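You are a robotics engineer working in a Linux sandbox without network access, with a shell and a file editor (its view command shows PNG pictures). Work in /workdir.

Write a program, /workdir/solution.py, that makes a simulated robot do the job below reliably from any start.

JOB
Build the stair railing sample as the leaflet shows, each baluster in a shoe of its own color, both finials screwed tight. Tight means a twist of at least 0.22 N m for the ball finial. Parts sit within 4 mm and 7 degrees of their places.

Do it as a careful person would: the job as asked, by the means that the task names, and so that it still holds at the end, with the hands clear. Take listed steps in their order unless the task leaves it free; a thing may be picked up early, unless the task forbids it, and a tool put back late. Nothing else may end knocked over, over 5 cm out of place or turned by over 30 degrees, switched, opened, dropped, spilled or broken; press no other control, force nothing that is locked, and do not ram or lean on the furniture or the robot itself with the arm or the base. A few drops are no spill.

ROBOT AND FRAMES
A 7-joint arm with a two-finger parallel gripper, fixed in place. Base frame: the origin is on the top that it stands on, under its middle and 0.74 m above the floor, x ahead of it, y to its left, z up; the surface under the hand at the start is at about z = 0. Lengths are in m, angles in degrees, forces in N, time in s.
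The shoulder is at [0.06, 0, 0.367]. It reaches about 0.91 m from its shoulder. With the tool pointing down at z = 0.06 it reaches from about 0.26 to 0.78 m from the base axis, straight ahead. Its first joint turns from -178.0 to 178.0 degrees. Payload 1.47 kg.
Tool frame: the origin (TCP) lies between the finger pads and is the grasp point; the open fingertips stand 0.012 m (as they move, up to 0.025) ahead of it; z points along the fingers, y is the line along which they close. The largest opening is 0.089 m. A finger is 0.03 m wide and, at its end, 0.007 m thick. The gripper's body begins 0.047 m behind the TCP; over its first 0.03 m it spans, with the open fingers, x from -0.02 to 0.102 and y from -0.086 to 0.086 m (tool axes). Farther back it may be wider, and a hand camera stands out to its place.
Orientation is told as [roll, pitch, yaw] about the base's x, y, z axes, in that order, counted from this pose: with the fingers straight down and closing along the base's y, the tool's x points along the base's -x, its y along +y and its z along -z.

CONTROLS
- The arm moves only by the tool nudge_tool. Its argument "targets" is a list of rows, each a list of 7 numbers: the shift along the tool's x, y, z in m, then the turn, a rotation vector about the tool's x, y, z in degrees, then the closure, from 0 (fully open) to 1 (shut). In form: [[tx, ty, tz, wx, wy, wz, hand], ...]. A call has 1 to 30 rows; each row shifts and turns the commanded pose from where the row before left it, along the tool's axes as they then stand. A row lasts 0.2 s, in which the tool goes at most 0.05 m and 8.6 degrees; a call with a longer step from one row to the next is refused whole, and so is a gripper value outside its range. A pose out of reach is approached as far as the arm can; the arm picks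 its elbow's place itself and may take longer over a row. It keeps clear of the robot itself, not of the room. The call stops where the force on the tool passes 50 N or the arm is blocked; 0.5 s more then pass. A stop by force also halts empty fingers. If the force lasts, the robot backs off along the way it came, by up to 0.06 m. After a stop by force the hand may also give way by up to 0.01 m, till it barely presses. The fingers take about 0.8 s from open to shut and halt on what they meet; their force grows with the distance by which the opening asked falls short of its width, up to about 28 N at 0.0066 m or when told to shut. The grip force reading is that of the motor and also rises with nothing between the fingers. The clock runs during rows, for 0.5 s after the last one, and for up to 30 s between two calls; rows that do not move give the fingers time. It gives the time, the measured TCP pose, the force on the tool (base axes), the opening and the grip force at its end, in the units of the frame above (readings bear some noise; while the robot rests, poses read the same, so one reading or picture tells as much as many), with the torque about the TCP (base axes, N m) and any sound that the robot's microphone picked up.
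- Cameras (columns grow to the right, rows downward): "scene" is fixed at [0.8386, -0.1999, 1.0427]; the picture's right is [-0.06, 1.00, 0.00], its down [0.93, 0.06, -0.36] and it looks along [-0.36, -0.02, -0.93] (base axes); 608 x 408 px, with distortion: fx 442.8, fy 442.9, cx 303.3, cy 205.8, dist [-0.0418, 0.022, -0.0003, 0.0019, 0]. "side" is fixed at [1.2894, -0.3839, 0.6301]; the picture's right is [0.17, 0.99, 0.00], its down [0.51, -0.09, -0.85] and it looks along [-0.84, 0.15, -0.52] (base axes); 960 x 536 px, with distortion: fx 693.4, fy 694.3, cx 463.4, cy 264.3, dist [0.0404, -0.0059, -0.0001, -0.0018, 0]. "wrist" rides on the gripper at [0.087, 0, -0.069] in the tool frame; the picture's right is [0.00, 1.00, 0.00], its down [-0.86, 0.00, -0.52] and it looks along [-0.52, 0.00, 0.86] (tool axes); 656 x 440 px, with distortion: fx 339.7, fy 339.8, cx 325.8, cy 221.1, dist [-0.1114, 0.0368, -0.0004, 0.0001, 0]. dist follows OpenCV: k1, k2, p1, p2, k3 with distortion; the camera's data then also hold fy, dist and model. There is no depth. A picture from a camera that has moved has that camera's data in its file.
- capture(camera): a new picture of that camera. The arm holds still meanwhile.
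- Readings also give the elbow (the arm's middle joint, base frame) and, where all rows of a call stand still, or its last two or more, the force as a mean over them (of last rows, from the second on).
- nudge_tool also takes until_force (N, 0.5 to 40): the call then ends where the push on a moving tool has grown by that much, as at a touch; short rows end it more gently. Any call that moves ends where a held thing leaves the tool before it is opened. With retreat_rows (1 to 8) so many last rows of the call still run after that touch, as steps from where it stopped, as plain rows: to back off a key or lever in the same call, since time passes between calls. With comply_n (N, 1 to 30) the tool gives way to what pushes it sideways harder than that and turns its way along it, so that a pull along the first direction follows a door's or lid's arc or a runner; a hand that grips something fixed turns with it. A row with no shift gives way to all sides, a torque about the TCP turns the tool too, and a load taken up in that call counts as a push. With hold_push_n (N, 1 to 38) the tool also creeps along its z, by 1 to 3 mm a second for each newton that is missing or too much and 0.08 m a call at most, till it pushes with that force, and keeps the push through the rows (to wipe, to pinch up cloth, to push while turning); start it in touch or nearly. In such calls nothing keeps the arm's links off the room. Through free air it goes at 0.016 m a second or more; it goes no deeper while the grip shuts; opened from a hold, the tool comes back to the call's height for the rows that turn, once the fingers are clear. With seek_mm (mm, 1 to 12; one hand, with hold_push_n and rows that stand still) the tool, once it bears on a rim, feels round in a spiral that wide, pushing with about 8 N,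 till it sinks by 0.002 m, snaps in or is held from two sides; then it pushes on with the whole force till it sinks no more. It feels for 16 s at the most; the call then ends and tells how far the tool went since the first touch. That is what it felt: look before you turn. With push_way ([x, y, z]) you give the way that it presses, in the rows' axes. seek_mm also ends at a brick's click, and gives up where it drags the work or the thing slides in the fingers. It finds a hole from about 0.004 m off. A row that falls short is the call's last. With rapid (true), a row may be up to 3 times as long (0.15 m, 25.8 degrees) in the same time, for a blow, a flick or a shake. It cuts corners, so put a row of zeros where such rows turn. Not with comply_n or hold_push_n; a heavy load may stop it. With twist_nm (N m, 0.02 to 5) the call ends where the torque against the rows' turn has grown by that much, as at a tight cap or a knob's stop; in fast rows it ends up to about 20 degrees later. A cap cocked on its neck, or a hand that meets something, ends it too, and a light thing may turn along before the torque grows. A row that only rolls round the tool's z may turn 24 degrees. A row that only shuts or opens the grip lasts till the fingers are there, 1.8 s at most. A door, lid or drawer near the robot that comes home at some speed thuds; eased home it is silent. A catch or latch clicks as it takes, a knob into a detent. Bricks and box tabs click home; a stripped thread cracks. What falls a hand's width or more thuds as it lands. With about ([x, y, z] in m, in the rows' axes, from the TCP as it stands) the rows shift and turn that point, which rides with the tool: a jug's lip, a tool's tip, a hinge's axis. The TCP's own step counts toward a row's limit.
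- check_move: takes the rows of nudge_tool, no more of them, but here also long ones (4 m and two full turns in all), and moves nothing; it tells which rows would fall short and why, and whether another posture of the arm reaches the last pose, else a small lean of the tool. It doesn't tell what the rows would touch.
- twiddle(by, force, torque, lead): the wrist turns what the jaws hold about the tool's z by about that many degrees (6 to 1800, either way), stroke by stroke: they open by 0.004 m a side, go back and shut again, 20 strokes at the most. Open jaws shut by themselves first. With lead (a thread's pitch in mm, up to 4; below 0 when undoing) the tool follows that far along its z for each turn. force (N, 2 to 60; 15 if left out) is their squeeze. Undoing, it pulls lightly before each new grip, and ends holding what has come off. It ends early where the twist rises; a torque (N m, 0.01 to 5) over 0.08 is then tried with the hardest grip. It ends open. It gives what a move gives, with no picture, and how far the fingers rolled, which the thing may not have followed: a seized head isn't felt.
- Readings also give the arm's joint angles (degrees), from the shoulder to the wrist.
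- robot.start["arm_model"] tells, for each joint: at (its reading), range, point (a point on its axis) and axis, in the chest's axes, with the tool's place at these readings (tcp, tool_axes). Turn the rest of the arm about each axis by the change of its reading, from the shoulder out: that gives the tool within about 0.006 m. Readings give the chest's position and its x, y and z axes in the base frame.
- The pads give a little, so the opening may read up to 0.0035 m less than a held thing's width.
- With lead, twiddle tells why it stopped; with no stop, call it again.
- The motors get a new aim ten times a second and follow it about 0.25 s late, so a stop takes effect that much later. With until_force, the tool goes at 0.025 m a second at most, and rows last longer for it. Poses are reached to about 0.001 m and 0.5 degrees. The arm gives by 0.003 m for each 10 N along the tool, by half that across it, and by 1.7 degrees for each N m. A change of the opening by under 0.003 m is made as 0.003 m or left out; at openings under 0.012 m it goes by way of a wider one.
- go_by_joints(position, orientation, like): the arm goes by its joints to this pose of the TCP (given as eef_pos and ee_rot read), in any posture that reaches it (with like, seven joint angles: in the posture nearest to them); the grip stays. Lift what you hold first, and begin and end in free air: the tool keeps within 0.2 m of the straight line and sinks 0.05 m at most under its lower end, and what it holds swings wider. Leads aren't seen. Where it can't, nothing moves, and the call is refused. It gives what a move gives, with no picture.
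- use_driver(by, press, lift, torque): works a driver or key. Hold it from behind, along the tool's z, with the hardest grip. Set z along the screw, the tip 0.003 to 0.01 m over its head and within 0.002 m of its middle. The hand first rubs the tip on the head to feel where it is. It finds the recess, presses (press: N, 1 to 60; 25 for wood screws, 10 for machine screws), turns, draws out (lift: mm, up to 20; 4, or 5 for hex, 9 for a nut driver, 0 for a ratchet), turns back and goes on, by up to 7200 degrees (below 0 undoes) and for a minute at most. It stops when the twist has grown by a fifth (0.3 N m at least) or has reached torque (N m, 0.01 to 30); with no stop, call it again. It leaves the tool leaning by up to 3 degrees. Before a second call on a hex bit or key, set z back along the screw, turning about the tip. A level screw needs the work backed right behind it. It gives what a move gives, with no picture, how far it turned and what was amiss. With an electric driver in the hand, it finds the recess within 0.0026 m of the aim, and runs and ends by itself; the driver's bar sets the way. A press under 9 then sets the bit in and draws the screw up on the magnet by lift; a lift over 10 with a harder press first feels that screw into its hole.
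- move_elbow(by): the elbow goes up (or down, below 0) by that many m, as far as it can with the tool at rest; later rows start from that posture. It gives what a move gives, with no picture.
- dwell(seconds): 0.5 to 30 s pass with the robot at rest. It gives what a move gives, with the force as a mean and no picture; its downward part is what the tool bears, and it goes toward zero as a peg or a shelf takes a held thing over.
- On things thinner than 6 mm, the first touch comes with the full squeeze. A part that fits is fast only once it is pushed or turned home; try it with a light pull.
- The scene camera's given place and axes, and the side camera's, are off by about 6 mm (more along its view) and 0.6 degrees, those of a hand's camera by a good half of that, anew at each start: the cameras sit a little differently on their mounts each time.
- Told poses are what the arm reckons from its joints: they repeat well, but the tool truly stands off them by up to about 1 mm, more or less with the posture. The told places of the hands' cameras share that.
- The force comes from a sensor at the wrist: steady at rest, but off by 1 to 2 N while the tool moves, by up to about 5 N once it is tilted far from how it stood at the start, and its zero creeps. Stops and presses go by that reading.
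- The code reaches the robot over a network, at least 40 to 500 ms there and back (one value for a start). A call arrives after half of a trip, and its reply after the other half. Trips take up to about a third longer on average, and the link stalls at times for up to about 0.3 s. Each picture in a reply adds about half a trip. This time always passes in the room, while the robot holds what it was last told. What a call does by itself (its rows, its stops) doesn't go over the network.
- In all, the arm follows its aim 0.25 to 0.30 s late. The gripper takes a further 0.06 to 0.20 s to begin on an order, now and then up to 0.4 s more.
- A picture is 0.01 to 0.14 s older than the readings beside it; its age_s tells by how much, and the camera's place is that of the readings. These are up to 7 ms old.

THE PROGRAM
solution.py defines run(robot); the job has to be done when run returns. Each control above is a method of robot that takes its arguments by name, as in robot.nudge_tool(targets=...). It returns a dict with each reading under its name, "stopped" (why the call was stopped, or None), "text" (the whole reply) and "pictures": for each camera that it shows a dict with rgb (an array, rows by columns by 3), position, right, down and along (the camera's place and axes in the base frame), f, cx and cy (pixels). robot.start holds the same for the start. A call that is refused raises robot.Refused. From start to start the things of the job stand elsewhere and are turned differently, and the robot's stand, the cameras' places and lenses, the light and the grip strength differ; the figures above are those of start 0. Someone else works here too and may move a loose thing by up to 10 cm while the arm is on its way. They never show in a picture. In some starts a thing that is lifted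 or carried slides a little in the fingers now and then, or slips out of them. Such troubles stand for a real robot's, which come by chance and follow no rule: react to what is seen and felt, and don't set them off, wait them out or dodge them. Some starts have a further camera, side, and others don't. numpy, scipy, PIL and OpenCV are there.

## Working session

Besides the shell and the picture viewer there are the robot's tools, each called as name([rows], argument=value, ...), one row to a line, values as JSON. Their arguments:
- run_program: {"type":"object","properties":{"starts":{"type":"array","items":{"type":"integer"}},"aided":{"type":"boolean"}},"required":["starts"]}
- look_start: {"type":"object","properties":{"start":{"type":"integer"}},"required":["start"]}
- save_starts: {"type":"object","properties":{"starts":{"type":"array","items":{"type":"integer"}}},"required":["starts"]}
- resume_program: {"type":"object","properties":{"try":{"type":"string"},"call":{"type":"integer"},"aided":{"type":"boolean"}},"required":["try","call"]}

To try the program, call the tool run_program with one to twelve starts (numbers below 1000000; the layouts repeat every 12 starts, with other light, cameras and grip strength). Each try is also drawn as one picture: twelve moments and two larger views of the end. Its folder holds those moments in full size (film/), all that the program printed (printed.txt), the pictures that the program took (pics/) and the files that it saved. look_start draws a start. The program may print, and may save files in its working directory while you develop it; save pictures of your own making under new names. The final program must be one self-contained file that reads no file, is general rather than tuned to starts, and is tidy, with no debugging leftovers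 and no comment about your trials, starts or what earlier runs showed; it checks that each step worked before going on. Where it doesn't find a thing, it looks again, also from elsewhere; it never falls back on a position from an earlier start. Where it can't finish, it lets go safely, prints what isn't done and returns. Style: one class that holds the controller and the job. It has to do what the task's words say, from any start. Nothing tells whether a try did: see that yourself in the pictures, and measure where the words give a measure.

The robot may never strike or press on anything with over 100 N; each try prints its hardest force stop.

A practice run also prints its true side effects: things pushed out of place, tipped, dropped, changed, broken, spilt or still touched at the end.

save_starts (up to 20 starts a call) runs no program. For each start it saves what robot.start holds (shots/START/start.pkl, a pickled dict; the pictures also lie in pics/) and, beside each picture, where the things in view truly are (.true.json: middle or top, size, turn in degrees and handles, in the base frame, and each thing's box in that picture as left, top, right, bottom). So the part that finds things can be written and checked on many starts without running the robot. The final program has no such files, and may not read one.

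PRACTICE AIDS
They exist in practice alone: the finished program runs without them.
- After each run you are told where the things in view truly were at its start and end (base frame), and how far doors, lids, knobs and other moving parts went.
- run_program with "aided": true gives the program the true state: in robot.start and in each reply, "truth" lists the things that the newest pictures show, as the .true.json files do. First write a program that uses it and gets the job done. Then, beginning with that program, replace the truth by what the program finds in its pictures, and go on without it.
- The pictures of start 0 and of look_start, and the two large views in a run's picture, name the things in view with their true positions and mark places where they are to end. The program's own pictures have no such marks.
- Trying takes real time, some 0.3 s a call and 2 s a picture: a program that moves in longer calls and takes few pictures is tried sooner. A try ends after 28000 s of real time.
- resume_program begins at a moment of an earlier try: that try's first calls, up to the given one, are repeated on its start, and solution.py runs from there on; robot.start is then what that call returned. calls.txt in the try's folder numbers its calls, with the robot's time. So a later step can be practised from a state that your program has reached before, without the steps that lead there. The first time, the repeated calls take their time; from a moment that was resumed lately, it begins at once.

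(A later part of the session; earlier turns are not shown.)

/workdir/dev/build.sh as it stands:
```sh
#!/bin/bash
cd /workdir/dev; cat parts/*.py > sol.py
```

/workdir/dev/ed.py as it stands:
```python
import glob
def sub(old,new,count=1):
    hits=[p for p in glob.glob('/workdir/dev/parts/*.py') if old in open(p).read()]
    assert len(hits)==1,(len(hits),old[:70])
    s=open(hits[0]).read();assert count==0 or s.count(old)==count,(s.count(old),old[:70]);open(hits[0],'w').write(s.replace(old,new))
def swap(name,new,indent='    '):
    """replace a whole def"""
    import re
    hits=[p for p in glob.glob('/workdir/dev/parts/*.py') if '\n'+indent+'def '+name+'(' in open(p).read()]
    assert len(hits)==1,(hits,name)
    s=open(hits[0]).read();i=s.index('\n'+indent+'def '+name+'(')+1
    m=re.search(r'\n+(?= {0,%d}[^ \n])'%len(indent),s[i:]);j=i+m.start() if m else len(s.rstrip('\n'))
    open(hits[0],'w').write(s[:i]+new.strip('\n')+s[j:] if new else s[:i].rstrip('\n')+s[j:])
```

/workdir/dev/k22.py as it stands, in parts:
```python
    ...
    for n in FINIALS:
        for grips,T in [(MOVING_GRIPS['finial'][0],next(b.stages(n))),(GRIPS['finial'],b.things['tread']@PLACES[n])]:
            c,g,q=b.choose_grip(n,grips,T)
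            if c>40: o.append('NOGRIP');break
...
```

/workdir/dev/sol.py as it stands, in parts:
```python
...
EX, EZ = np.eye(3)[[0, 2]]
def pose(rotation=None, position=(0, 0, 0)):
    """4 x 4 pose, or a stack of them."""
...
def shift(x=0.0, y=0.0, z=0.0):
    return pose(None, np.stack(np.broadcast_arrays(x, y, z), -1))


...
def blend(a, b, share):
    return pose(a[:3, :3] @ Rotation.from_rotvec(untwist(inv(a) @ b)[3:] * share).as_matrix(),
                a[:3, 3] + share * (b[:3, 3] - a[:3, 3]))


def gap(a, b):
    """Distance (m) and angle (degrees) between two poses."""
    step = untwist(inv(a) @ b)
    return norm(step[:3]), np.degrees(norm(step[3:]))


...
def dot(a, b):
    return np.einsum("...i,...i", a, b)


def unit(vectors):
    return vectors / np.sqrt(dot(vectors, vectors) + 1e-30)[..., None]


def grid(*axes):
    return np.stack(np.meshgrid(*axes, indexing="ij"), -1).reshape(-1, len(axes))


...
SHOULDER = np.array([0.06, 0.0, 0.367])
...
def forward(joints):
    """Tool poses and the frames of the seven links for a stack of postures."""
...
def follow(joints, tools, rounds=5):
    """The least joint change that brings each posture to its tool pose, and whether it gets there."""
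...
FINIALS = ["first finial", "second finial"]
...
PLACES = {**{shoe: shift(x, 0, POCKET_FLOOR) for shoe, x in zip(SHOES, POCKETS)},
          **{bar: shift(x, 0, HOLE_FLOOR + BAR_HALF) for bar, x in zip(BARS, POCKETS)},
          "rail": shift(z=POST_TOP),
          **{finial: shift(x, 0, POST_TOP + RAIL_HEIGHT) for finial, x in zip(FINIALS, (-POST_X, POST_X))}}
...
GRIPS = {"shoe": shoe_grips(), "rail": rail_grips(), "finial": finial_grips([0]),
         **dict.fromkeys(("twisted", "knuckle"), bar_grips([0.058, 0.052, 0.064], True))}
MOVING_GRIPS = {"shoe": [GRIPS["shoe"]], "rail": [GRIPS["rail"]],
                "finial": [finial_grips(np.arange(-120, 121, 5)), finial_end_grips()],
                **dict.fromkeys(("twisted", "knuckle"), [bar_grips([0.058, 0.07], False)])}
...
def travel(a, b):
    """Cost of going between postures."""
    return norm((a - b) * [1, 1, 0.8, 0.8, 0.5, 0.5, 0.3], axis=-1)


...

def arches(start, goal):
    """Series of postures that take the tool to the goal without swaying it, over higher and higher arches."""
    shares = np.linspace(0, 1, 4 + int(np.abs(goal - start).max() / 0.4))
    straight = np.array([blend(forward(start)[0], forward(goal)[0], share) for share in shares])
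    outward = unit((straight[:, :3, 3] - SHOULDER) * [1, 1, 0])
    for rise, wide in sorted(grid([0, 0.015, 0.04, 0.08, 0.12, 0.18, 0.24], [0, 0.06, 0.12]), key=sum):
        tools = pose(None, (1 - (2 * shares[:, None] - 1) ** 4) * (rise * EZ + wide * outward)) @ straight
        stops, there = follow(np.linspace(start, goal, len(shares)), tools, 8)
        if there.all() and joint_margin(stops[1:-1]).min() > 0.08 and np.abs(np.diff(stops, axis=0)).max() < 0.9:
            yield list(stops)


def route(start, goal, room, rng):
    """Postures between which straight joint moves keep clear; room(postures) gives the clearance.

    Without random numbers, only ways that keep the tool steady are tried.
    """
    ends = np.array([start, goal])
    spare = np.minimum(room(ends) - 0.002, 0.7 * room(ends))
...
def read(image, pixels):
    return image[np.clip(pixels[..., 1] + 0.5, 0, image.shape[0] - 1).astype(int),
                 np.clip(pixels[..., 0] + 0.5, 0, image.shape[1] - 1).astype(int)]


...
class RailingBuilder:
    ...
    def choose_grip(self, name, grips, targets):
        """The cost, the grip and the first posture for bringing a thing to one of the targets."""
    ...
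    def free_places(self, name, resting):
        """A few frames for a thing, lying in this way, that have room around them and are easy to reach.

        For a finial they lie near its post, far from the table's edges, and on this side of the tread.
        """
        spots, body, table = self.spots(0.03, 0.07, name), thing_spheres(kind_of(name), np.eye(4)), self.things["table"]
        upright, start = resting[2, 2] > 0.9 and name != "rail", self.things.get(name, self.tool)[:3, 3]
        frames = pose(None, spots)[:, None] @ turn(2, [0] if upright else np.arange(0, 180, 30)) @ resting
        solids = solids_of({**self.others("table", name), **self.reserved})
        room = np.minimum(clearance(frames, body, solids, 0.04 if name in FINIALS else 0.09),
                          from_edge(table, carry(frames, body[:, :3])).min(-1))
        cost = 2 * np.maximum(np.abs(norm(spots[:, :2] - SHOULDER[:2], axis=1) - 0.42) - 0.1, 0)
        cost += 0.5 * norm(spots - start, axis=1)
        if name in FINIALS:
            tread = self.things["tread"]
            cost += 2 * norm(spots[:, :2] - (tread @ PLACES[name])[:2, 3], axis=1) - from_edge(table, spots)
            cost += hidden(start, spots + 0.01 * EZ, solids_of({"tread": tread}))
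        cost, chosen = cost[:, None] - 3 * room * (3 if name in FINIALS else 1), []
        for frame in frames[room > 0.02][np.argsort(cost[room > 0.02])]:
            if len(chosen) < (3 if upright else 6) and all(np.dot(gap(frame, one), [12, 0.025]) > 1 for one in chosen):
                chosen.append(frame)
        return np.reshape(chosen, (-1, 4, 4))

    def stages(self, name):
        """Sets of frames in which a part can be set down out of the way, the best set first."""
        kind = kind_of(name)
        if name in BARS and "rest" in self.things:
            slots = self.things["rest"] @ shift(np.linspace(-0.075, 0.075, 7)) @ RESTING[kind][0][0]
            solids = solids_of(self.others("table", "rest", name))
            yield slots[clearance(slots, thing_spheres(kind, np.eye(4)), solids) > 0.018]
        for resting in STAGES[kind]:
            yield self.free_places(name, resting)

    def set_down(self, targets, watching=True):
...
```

```bash
cd /workdir/dev; cat > /tmp/e.py <<'E'
import sys;sys.path.insert(0,'/workdir/dev')
from ed import *
swap('arches','''
def arches(start, goal):
    """Series of postures that take the tool to the goal without swaying it, over higher and higher arches.

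    Each arch is also tried from a pillar, on which the lower end is raised to the height of the other.
    """
    ends = np.array([start, goal])
    tools, shares = forward(ends)[0], np.linspace(0, 1, 4 + int(np.abs(goal - start).max() / 0.4))
    pillars = follow(ends, shift(z=tools[:, 2, 3].max() - tools[:, 2, 3]) @ tools, 12)[0]
    for rise, wide in sorted(grid([0, 0.015, 0.04, 0.08, 0.14, 0.22], [0, 0.06, -0.07, 0.12]), key=norm):
        for feet in (ends, pillars) if np.ptp(tools[:, 2, 3]) > 0.05 else (ends,):
            straight = np.array([blend(*forward(feet)[0], share) for share in shares])
            bulge = rise * EZ + wide * unit((straight[:, :3, 3] - SHOULDER) * [1, 1, 0])
            arch = pose(None, (1 - (2 * shares[:, None] - 1) ** 4) * bulge) @ straight
            stops, there = follow(np.linspace(*feet, len(shares)), arch, 8)
            if there.all() and np.abs(np.diff(stops, axis=0)).max() < 0.9:
                yield [start, *(stop for stop in stops if travel(stop, ends).min() > 0.01), goal]
''','')
sub('''            if len(chosen) < (3 if upright else 6) and all(np.dot(gap(frame, one), [12, 0.025]) > 1 for one in chosen):''','''            if len(chosen) < 12 and all(np.dot(gap(frame, one), [17, 0.025]) > 1 for one in chosen):''')
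sub('''            yield self.free_places(name, resting)
''','''            yield from np.split(self.free_places(name, resting), [2, 4, 7] if name in FINIALS else [5])
''')
E
python3 /tmp/e.py; sh build.sh
python3 - <<'E'
s=open('k22.py').read()
s=s.replace("for grips,T in [(MOVING_GRIPS['finial'][0],next(b.stages(n))),(GRIPS['finial'],b.things['tread']@PLACES[n])]:\n            c,g,q=b.choose_grip(n,grips,T)","for grips,TS in [(MOVING_GRIPS['finial'][0],b.stages(n)),(GRIPS['finial'],[b.things['tread']@PLACES[n]])]:\n            for i,T in enumerate(TS):\n                c,g,q=b.choose_grip(n,grips,T)\n                if c<99: break\n            if i: o.append('s%d'%i)")
open('k22.py','w').write(s)
E
OMP_NUM_THREADS=1 python3 k22.py 0 1 2 3 4 5 > /tmp/a & OMP_NUM_THREADS=1 python3 k22.py 6 7 8 9 10 11 >/tmp/b; wait; cat /tmp/a /tmp/b
```

```text
0 s4 | c8 L0.13 z0.02 e0.16 | NOGRIP | c10 L0.10 z0.03 e0.21 | c7 L0.33 z0.22 e0.28
1 c10 RRT L0.41 z0.13 e0.24 | c6 L0.33 z0.21 e0.28 | c9 L0.13 z0.03 e0.10 | c7 L0.33 z0.24 e0.17
2 c10 L0.31 z0.03 e0.30 | c6 L0.32 z0.21 e0.28 | s4 | c9 RRT L1.49 z0.41 e0.11 | NOGRIP
3 c12 L0.20 z0.03 e0.30 | c6 L0.37 z0.21 e0.28 | c11 RRT L0.62 z0.25 e0.23 | c6 L0.33 z0.21 e0.28
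4 c10 L0.18 z0.03 e0.27 | c6 L0.32 z0.21 e0.28 | c11 L0.13 z0.03 e0.19 | c6 RRT L0.57 z0.31 e0.22
5 s4 | c10 L0.38 z0.06 e0.16 | NOGRIP | s4 | c9 L0.72 z0.24 e0.10 | NOGRIP
6 c9 L0.30 z0.09 e0.16 | c6 L0.39 z0.21 e0.16 | c9 L0.12 z0.03 e0.07 | c6 L0.32 z0.21 e0.14
7 c9 L0.25 z0.03 e0.25 | c6 L0.37 z0.21 e0.28 | c9 L0.23 z0.03 e0.11 | c6 L0.32 z0.21 e0.14
8 c10 L0.16 z0.03 e0.23 | c6 L0.35 z0.21 e0.28 | s7 | NOGRIP
9 s4 | c9 L0.24 z0.10 e0.27 | NOGRIP | s7 | NOGRIP
10 s7 | NOGRIP | c9 L0.06 z0.03 e0.19 | c8 L0.36 z0.21 e0.17
11 c9 L0.24 z0.06 e0.16 | c6 L0.42 z0.21 e0.16 | c9 L0.16 z0.03 e0.08 | c6 L0.32 z0.21 e0.18
```

```bash
cd /workdir/dev; ls; wc -l parts/*.py; cat k22.py
```

```text
__pycache__
at.sh
b1.py
b2.py
b3.py
b4.py
bench.pkl
build.sh
common.py
d1.py
d2.py
d3.py
d4.py
dbg.py
e1.py
e2.py
e3.py
ed.py
explib.py
final.py
gb.pkl
h1.py
h2.py
h3.py
h4.py
k1.py
k10.py
k11.py
k12.py
k13.py
k14.py
k15.py
k16.py
k17.py
k18.py
k19.py
k2.py
k20.py
k21.py
k22.py
k3.py
k4.py
k5.py
k6.py
k7.py
k8.py
k9.py
kin0.py
lay.py
lg.sh
m1.py
m2.py
m3.py
m4.py
p1.py
p2.py
p3.py
p4.py
parts
parts_022
parts_025
parts_old
sh.py
show.py
sl.py
sol.py
st.py
state_a.pkl
state_b.pkl
state_c.pkl
state_d.pkl
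state_e.pkl
state_f.pkl
state_g.pkl
t1.py
t10.py
t11.py
t12.py
t13.py
t2.py
t3.py
t4.py
t5.py
t6.py
t7.py
t8.py
t9.py
tips.pkl
v1.py
v2.py
v3.py
v4.py
v5.py
v6.py
v7.py
v8.py
v9.py
w.py
wrap.py
x2.pkl
    12 parts/00_head.py
    75 parts/10_geom.py
    81 parts/20_kin.py
   153 parts/30_shapes.py
   217 parts/40_plan.py
   470 parts/50_vision.py
   235 parts/60_control.py
   135 parts/65_find.py
   350 parts/70_handle.py
   227 parts/80_job.py
     4 parts/99_run.py
  1959 total
from w import *
import sol,time,sys,types
for lay in map(int,sys.argv[1:]):
    b=RailingBuilder(types.SimpleNamespace(start=load(lay)));W=world_from_truth(layout(lay),1);W['first finial'],W['second finial']=W.pop('left finial'),W.pop('right finial');b.things=W
    if lay==10: W['tread']=shift(.127,-.195)@turn(2,30)
    b.placed=list(PLACES)[:9];b.set_frame('tread',W['tread']);b.pair_finials();o=[]
    for n in FINIALS:
        for grips,TS in [(MOVING_GRIPS['finial'][0],b.stages(n)),(GRIPS['finial'],[b.things['tread']@PLACES[n]])]:
            for i,T in enumerate(TS):
                c,g,q=b.choose_grip(n,grips,T)
                if c<99: break
            if i: o.append('s%d'%i)
            if c>40: o.append('NOGRIP');break
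            F=b.things.pop(n);b.held,b.hold,b.opening=n,inv(g),width_of(n,g);b.tool=loaded_path(n,F@g,True)[-1];b.joints=follow(q[None],b.tool[None],8)[0][0]
            V=variants(n,T);ix,ps,cs=b.options(n,V,g,False);od=np.argsort(cs+sway(b.joints,ps));j=next((k for k in od[:96:8] if b.way_to(ps[k],True)),None);s=j is not None;j=j if s else od[0];st=b.way_to(ps[j])
            Q=np.vstack([np.linspace(x,y,8) for x,y in zip([b.joints]+st,st)]);P=forward(Q)[0]@b.hold@shift(z=.0235)
            o.append('c%.0f%s L%.2f z%.2f e%.2f'%(c,'' if s else ' RRT',norm(np.diff(P[:,:3,3],axis=0),axis=1).sum(),P[:,2,3].max()-.0235,from_edge(W['table'],P[:,:3,3]).min()))
            b.things[n]=V[ix[j]];b.held=None;b.joints=st[-1]
        b.things[n]=b.things['tread']@PLACES[n]
    print(lay,' | '.join(o),flush=True)
```

```bash
cd /workdir/dev; cat parts/70_handle.py
```

```text
    # ------------------------------------------------------------ choosing grips

    def tightness(self, name, frames, grips, taking):
        """For a thing at each frame and each grip: a cost for lack of room on the way in and out, and for bumps."""
        kind, width, solids = kind_of(name), width_of(name, grips[0]), solids_of(self.others(name))
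        tools = frames[:, None] @ grips
        loaded = loaded_path(name, tools, taking)
        room = np.where(tools[..., 2, 2] < 0.05, 0.02, 0)
        for paths, spheres, allowance in (
                (loaded[:, :, :1], hand_spheres(width), 0),
                (empty_path(tools), hand_spheres(width + (PLAY if taking else LETTING_GO)), 0),
                (loaded[:, :, 1:], hand_spheres(width), 0),
                (loaded[:, :, 1:] @ inv(grips)[:, None], thing_spheres(kind, np.eye(4)), 0.009 * taking)):
            free = room > ROOM
            room[free] = np.minimum(room[free], clearance(paths[free], spheres, solids, 0.02).min(1) + allowance)
        return np.where(room > ROOM, 0.004 / np.maximum(room, ROOM), np.inf) + self.bumpiness(tools)

    def bumpiness(self, tools):
        """A cost for tool poses like those at which the fingers have met something before."""
        return sum(2 * (norm(tools[..., :3, 3] - bump[:3, 3], axis=-1) < 0.02)
                   * (np.abs(tools[..., :3, 1] @ bump[:3, 1]) > 0.9) for bump in self.bumps)

    def reaches(self, name, tools, load, taking, keep):
        """The arm's ways to take or put a thing at these tool poses: index, the posture to come from, cost."""
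        legs = empty_path(tools), loaded_path(name, tools, taking)
        index, joints, strain = ways(np.concatenate(legs[::-1] if taking else legs, 1), self.others(name), load, keep)
        return index, joints, strain + self.effort(joints, 0.2)

    def rate(self, name, frames, grips, families, taking):
        """The cost of each grip on a thing at the best of these frames; grips of one family share their postures."""
        tight, costs = self.tightness(name, frames, grips, taking), np.full(len(grips), np.inf)
        rows, columns = np.nonzero(np.isfinite(tight))
        _, first, group = np.unique(np.c_[rows, families[columns]], axis=0, return_index=True, return_inverse=True)
        index, _, strain = self.reaches(name, frames[rows[first]] @ grips[columns[first]],
                                        hand_spheres(width_of(name, grips[0])), taking, 12)
        best = np.full(len(first), np.inf)
        np.minimum.at(best, index, strain)
        np.minimum.at(costs, columns, best[group.ravel()] + tight[rows, columns])
        return costs

    def options(self, name, frames, grip, taking):
        """Some good ways to use one grip on a thing at one of these frames: index, the posture to come from, cost."""
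        tight = self.tightness(name, frames, grip[None], taking)[:, 0]
        free = np.flatnonzero(np.isfinite(tight))
        load = np.vstack([hand_spheres(width_of(name, grip)), thing_spheres(kind_of(name), inv(grip))])
        index, joints, strain = self.reaches(name, frames[free] @ grip, load, taking, 2000 // (len(free) + 1))
        costs = strain + tight[free[index]]
        good = self.rng.permutation(np.flatnonzero(costs < costs.min(initial=99) + 4))[:250]
        return free[index[good]], joints[good], costs[good]

    def choose_grip(self, name, grips, targets):
        """The cost, the grip and the first posture for bringing a thing to one of the targets."""
        (grips, costs, families), sides = grips, [variants(name, self.things[name]), variants(name, targets)]
        costs = np.where(fitting(name, grips), costs, np.inf)
        for frames, taking in zip(sides, (True, False)):
            left = np.isfinite(costs)
            if left.any():
                costs[left] += self.rate(name, frames, grips[left], families[left], taking)
        for best in np.argsort(costs)[:min(np.isfinite(costs).sum(), 6)]:
            way, starts, first = self.options(name, sides[0], grips[best], True)
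            _, ends, second = self.options(name, sides[1], grips[best], False)
            if len(starts) and len(ends):
                start = np.argmin(first + (second + sway(starts[:, None], ends)).min(1))
                self.trace("grip", name, costs[best], families[best])
                return costs[best], SYMMETRIES[kind_of(name)][way[start]] @ grips[best], starts[start]
        return np.inf, None, None

    # ------------------------------------------------------------ taking and putting

    def confirm(self, name):
        """Follows a thing in the latest picture, and tells if that shows enough of it. Raises if it has gone."""
        before = self.things[name]
        score, share, frame = self.refit(name, before, ON_TOP)
        self.trace("seen", name, score, share, untwist(inv(before) @ frame))
        if share < (0.33 if name == "tread" else 0.2):
            return False
        distance, angle = gap(before, frame)
        if score < SEEN or distance > 0.008 or angle > 10:
            self.lose(name, before[:3, 3])
            raise RuntimeError(f"the {name} is not where it was")
        self.set_frame(name, frame)
        return True

    def approach(self, name, grip, posture):
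        """Goes to a thing with parted fingers, seeing on the way that it is still there."""
        self.width = width_of(name, grip)
        self.set_opening(self.width + PLAY)
        if not self.go(posture):
            raise RuntimeError(f"there is no clear way to the {name}")
        self.glide(self.things[name] @ grip @ shift(z=-0.06))
        self.capture()
        self.confirm(name)
        goal = self.things[name] @ grip
        self.settle(goal @ shift(z=-0.025))
        if self.glide(goal, pace=0.005, until_force=6) and gap(self.tool, goal)[0] > 0.0015:
            self.bumps.append(goal)
            self.lose_around(name, self.tool[:3, 3])
            raise RuntimeError(f"the hand met something on its way to the {name}")
        self.nudge([STILL])

    def pinch(self, name):
        self.set_opening(0)
        if not -0.007 < self.opening - self.width < (0.007 if name in BARS else 0.003):
            self.lose_around(name, self.tool[:3, 3])
            raise RuntimeError(f"the fingers did not close on the {name}")

    def sight_held(self, views):
        """How the held thing shows in the hand, and by how far that differs from when it was last sighted."""
        name, frame, points = self.held, self.tool @ self.sighted, SHAPES[kind_of(self.held)].faces[:, 0]
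        if name not in BARS:
            frame = detect_held(views[-1], name, frame, self.tool, self.screens(name))
        elif len(views) > 2:
            frame = detect_tip(views, name, frame, self.tool)
        sighted = inv(self.tool) @ frame
        return sighted, norm(carry(sighted, points) - carry(self.sighted, points), axis=1).max()

    def check_hold(self, views):
        """Makes sure that the thing is still in the hand, and follows it if it has slid there."""
        if self.slipped():
            raise RuntimeError(f"the {self.held} is not between the fingers")
        sighted, moved = self.sight_held(views)
        self.trace("hold", moved * 1e3, untwist(sighted @ inv(self.sighted)))
        if moved > (0.002 if self.held in BARS else 0.0015):
            self.hold, self.sighted = sighted @ inv(self.sighted) @ self.hold, sighted

    def grasp(self, name, grip, posture):
        self.approach(name, grip, posture)
        self.pinch(name)
        miss = untwist(inv(self.tool) @ self.things.pop(name) @ grip)
        self.held = name
        self.hold = self.sighted = twist(miss * [1, 0, 1, 0, 1, 0]) @ inv(grip)
        # A small difference is the camera's bias, which stays the same while the thing is held.
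        self.sighted, moved = self.sight_held([self.capture()])
        self.trace("gripped", miss, untwist(self.sighted @ inv(self.hold)))
        if moved > 0.0035:
            self.hold = self.sighted

    def take(self, name, grip, posture):
        self.grasp(name, grip, posture)
        if self.glide(*loaded_path(name, self.tool, True)[1::2], pace=0.01):
            raise RuntimeError(f"the arm was stopped while lifting the {name}")
        self.check_hold([self.capture()])

    def bring(self, targets, watching=True):
        """Carries what is held to just above the best of these targets, and returns that target."""
        name, targets = self.held, variants(self.held, targets)
        for _ in range(4):
            index, ends, costs = self.options(name, targets, inv(self.hold), False)
            if not len(index):
                break
            order = np.argsort(costs + sway(self.joints, ends))
            best = next((k for k in order[:96:8] if self.way_to(ends[k], steady=True)), order[0])
            if not self.go(ends[best]):
                continue
            target, planned, views = targets[index[best]], self.hold, []
            while gap(planned, self.hold)[1] < 3:
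                stops = loaded_path(name, target @ inv(self.hold), False)[:0:-1]
                self.settle(stops[min(len(views), len(stops) - 1)])
                if len(views) == len(stops):
                    return target
                views.append(self.capture())
                if watching:
                    self.check_hold(views)
        raise RuntimeError(f"the {name} cannot be put there as it is held")

    def lower(self, height, force):
        """Lowers the tool till it is just past a height or meets something."""
        self.glide(shift(z=height - self.tool[2, 3] - 0.003) @ self.tool, pace=0.003, until_force=force)

    def let_go(self, frame):
        name, self.held = self.held, None
        self.set_opening(max(self.width + LETTING_GO, self.opening + 0.004))
        self.set_frame(name, frame)
        self.glide(empty_path(self.tool)[-1], pace=0.01)

    def free_places(self, name, resting):
        """A few frames for a thing, lying in this way, that have room around them and are easy to reach.

        For a finial they lie near its post, far from the table's edges, and on this side of the tread.
        """
        spots, body, table = self.spots(0.03, 0.07, name), thing_spheres(kind_of(name), np.eye(4)), self.things["table"]
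        upright, start = resting[2, 2] > 0.9 and name != "rail", self.things.get(name, self.tool)[:3, 3]
        frames = pose(None, spots)[:, None] @ turn(2, [0] if upright else np.arange(0, 180, 30)) @ resting
        solids = solids_of({**self.others("table", name), **self.reserved})
        room = np.minimum(clearance(frames, body, solids, 0.04 if name in FINIALS else 0.09),
                          from_edge(table, carry(frames, body[:, :3])).min(-1))
        cost = 2 * np.maximum(np.abs(norm(spots[:, :2] - SHOULDER[:2], axis=1) - 0.42) - 0.1, 0)
        cost += 0.5 * norm(spots - start, axis=1)
        if name in FINIALS:
            tread = self.things["tread"]
            cost += 2 * norm(spots[:, :2] - (tread @ PLACES[name])[:2, 3], axis=1) - from_edge(table, spots)
            cost += hidden(start, spots + 0.01 * EZ, solids_of({"tread": tread}))
        cost, chosen = cost[:, None] - 3 * room * (3 if name in FINIALS else 1), []
        for frame in frames[room > 0.02][np.argsort(cost[room > 0.02])]:
            if len(chosen) < 12 and all(np.dot(gap(frame, one), [17, 0.025]) > 1 for one in chosen):
                chosen.append(frame)
        return np.reshape(chosen, (-1, 4, 4))

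    def stages(self, name):
        """Sets of frames in which a part can be set down out of the way, the best set first."""
        kind = kind_of(name)
        if name in BARS and "rest" in self.things:
            slots = self.things["rest"] @ shift(np.linspace(-0.075, 0.075, 7)) @ RESTING[kind][0][0]
            solids = solids_of(self.others("table", "rest", name))
            yield slots[clearance(slots, thing_spheres(kind, np.eye(4)), solids) > 0.018]
        for resting in STAGES[kind]:
            yield from np.split(self.free_places(name, resting), [2, 4, 7] if name in FINIALS else [5])

    def set_down(self, targets, watching=True):
        target = self.bring(targets, watching)
        self.lower((target @ inv(self.hold))[2, 3], 3 if self.held in FINIALS else 8)
        self.let_go(target)

    def stage(self, name):
        """Moves a thing to a free place where it is easy to take anew, and stands it upright if it can."""
        for grips in MOVING_GRIPS[kind_of(name)]:
            for targets in self.stages(name):
                cost, grip, posture = self.choose_grip(name, grips, targets)
                if np.isfinite(cost):
                    self.take(name, grip, posture)
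                    self.set_down(targets)
                    return True
        return False

    # ------------------------------------------------------------ sliding

    def slides(self, name, riders, moves):
        """The frames along those of these moves (x, y, degrees) that meet nothing and end on the table."""
        start, steps = self.things[name], moves[:, None] * np.linspace(0, 1, 7)[:, None]
        frames = start @ shift(steps[..., 0], steps[..., 1]) @ turn(2, steps[..., 2])
        spheres = np.vstack([thing_spheres(kind_of(part), inv(start) @ self.things[part]) for part in [name, *riders]])
        room = clearance(frames, spheres, solids_of(self.others("table", name, *riders)))
        ends = carry(inv(self.things["table"]) @ frames[:, -1], spheres[:, :3])
        on_table = (np.abs(ends[..., :2]) < TABLE_HALF - 0.02).all((1, 2))
        return frames[(room.min(1) > np.minimum(room[:, 0] - 0.002, 0.012)) & on_table]

    def slide_grip(self, name, riders, frames):
        """The cost, the grip and the first posture for dragging a thing through these frames."""
        (grips, costs, _), hand = SLIDING_GRIPS[name], hand_spheres(WIDTH[name] + PLAY)
        grips = (turn(2, [0, 180])[:, None] @ grips).reshape(-1, 4, 4)
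        entry = empty_path(frames[0] @ grips)
        paths = np.concatenate([empty_path(frames[-1] @ grips)[:, ::-1], frames[-2:0:-1] @ grips[:, None], entry], 1)
        room = np.minimum(clearance(paths, hand, solids_of(self.others(name, *riders))).min(1),
                          clearance(entry, hand, solids_of(self.things)).min(1))
        if name == "tread":
            # It is too heavy to be turned in the fingers, so it is pulled by the post that has the longer way.
            lengths = norm((frames[-1] @ grips - frames[0] @ grips)[:, :3, 3], axis=1)
            room[lengths < lengths.mean()] = -1
        free = np.flatnonzero(room > ROOM)
        index, joints, strain = ways(paths[free], self.things, hand, 12)
        if not len(index):
            return np.inf, None, None
        costs = np.resize(costs, len(grips)) + 0.004 / np.maximum(room, ROOM) + self.bumpiness(entry[:, 0])
        total = costs[free[index]] + strain + self.effort(joints, 0.5)
        best = np.argmin(total)
        return total[best], grips[free[index[best]]], joints[best]

    def slide(self, name, riders, paths):
        """Drags a thing, with what lies on it, along the first of these paths that the arm can follow."""
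        for path in paths:
            cost, grip, posture = self.slide_grip(name, riders, path)
            self.trace("slide", name, untwist(inv(path[0]) @ path[-1]), cost)
            if cost < 16:
                break
        else:
            return False
        self.approach(name, grip, posture)
        if name == "rail":
            options = {"hold_push_n": 14, "push_way": (-self.tool[2, :3]).tolist()}
            self.press(14, 8)
        else:
            options = {"until_force": 25}
            self.pinch(name)
        start = self.tool
        self.glide(*path[1:] @ inv(path[0]) @ start, pace=0.008, **options)
        self.nudge([STILL])
        move = self.tool @ inv(start)
        move = shift(*self.tool[:2, 3]) @ turn(2, heading(move)) @ shift(*-start[:2, 3])
        for part in [name, *riders]:
            self.set_frame(part, move @ self.things[part])
        self.set_opening(self.width + PLAY)
        self.glide(empty_path(self.tool)[-1], pace=0.01)
        view, place = self.look_at(name, self.things[name]), self.things[name][:3, 3]
        for part in [name, *riders, *self.parts_near(thing_spheres(name, self.things[name]), 0.01)]:
            self.lose(part, place)
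        self.views.append(view)
        self.find_missing(1)
        return True

    def draw_near(self, name, parts):
        """Slides the rest or the rail to where the first of these parts is easy to take, and the others too."""
        steps, start = np.arange(-0.15, 0.151, 0.03), self.things[name]
        riders, turns = (parts, np.arange(-90, 91, 15)) if name == "rest" else ([], [0])
        paths = self.slides(name, riders, grid(steps, steps, turns))
        costs = np.array([np.dot(gap(start, path[-1]), [0.4, 0.0007]) for path in paths])
        solids = solids_of(self.others("table", name, *parts))
        for part, weight in zip(parts, (2, 0.5, 0.5, 0.5)):
            grips, grip_costs, _ = GRIPS[kind_of(part)]
            grips = variants(part, inv(start) @ self.things[part]) @ grips[np.argmin(grip_costs)]
            tools = paths[:, -1:] @ grips[np.argsort(grips[:, 2, 2])[:2]]
            reach = norm(carry(tools, -WRIST_TO_TCP[None] * EZ)[..., 0, :] - SHOULDER, axis=-1)
            room = clearance(empty_path(tools)[:, :, ::3], hand_spheres(WIDTH[kind_of(part)] + PLAY), solids).min(2)
            costs += weight * (np.maximum(reach, 0.6) + 0.1 * (room < 0.015)).min(1)
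        paths = [path for path in paths[np.argsort(costs)[:40]] if np.dot(gap(start, path[-1]), [100, 0.1]) > 1]
        if name == "rest":
            self.rest_stops.append(start)
        return self.slide(name, riders, paths)

    def crowding(self, treads):
        """For each place of the tread: by how much the robot's own stand would be in the way of the work."""
        fingers = np.c_[grid([-0.064, 0.064], [-0.055, 0, 0.055], [0.09]), np.full(6, 0.015)]
        room = clearance(treads, fingers, solids_of({"stand": self.things["stand"]}))
        posts = norm(carry(treads, np.outer([-POST_X, POST_X], EX))[..., :2] - SHOULDER[:2], axis=-1).min(-1)
        return np.maximum(0.012 - room, 0) + np.maximum(0.2 - posts, 0)

    def make_room(self):
        """Draws the tread a little away from the robot's stand where it has to, but not out of its place."""
        start = self.things["tread"]
        pivot = shift(-0.09 * np.sign(carry(inv(start), SHOULDER[None])[0, 0]))
        steps = grid(np.arange(-0.04, 0.041, 0.005), np.arange(-24, 25, 2))[:, None] * np.linspace(0, 1, 7)[:, None]
        paths = start @ pivot @ shift(steps[..., 0]) @ turn(2, steps[..., 1]) @ inv(pivot)
        paths = paths[[np.less(gap(self.tread_start, path[-1]), [0.044, 25]).all() for path in paths]]
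        gains = self.crowding(start) - self.crowding(paths[:, -1])
        paths = paths[np.argsort(-gains)[:min((gains > 0.006).sum(), 5)]]
        if not len(paths):
            return
        self.reserved = {"moved tread": paths[0, -1]}
        for part in self.parts_near(np.vstack([thing_spheres("tread", frame) for frame in paths[0]]), 0.035):
            self.stage(part)
        if self.slide("tread", [], paths) and self.crowding(self.things["tread"]) < self.crowding(start) - 0.005:
            self.make_room()

    def restore_rest(self):
        """Slides the emptied rest back to where it lay, by its earlier stops where the straight way is not free."""
        for _ in range(12):
            if not self.rest_stops:
                return
            for count, stop in enumerate(self.rest_stops):
                move = inv(self.things["rest"]) @ stop
                moves = np.array([*move[:2, 3], (heading(move) + 90) % 180 - 90]) + grid(
                    [0, -0.015, 0.015], [0, -0.015, 0.015], [0])
                if norm(moves[0] / [0.025, 0.025, 12]) < 1:
                    del self.rest_stops[count:]
                    break
                if self.slide("rest", [], self.slides("rest", [], moves)):
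                    break
            else:
                break
        raise RuntimeError("the rest cannot be slid back")
```

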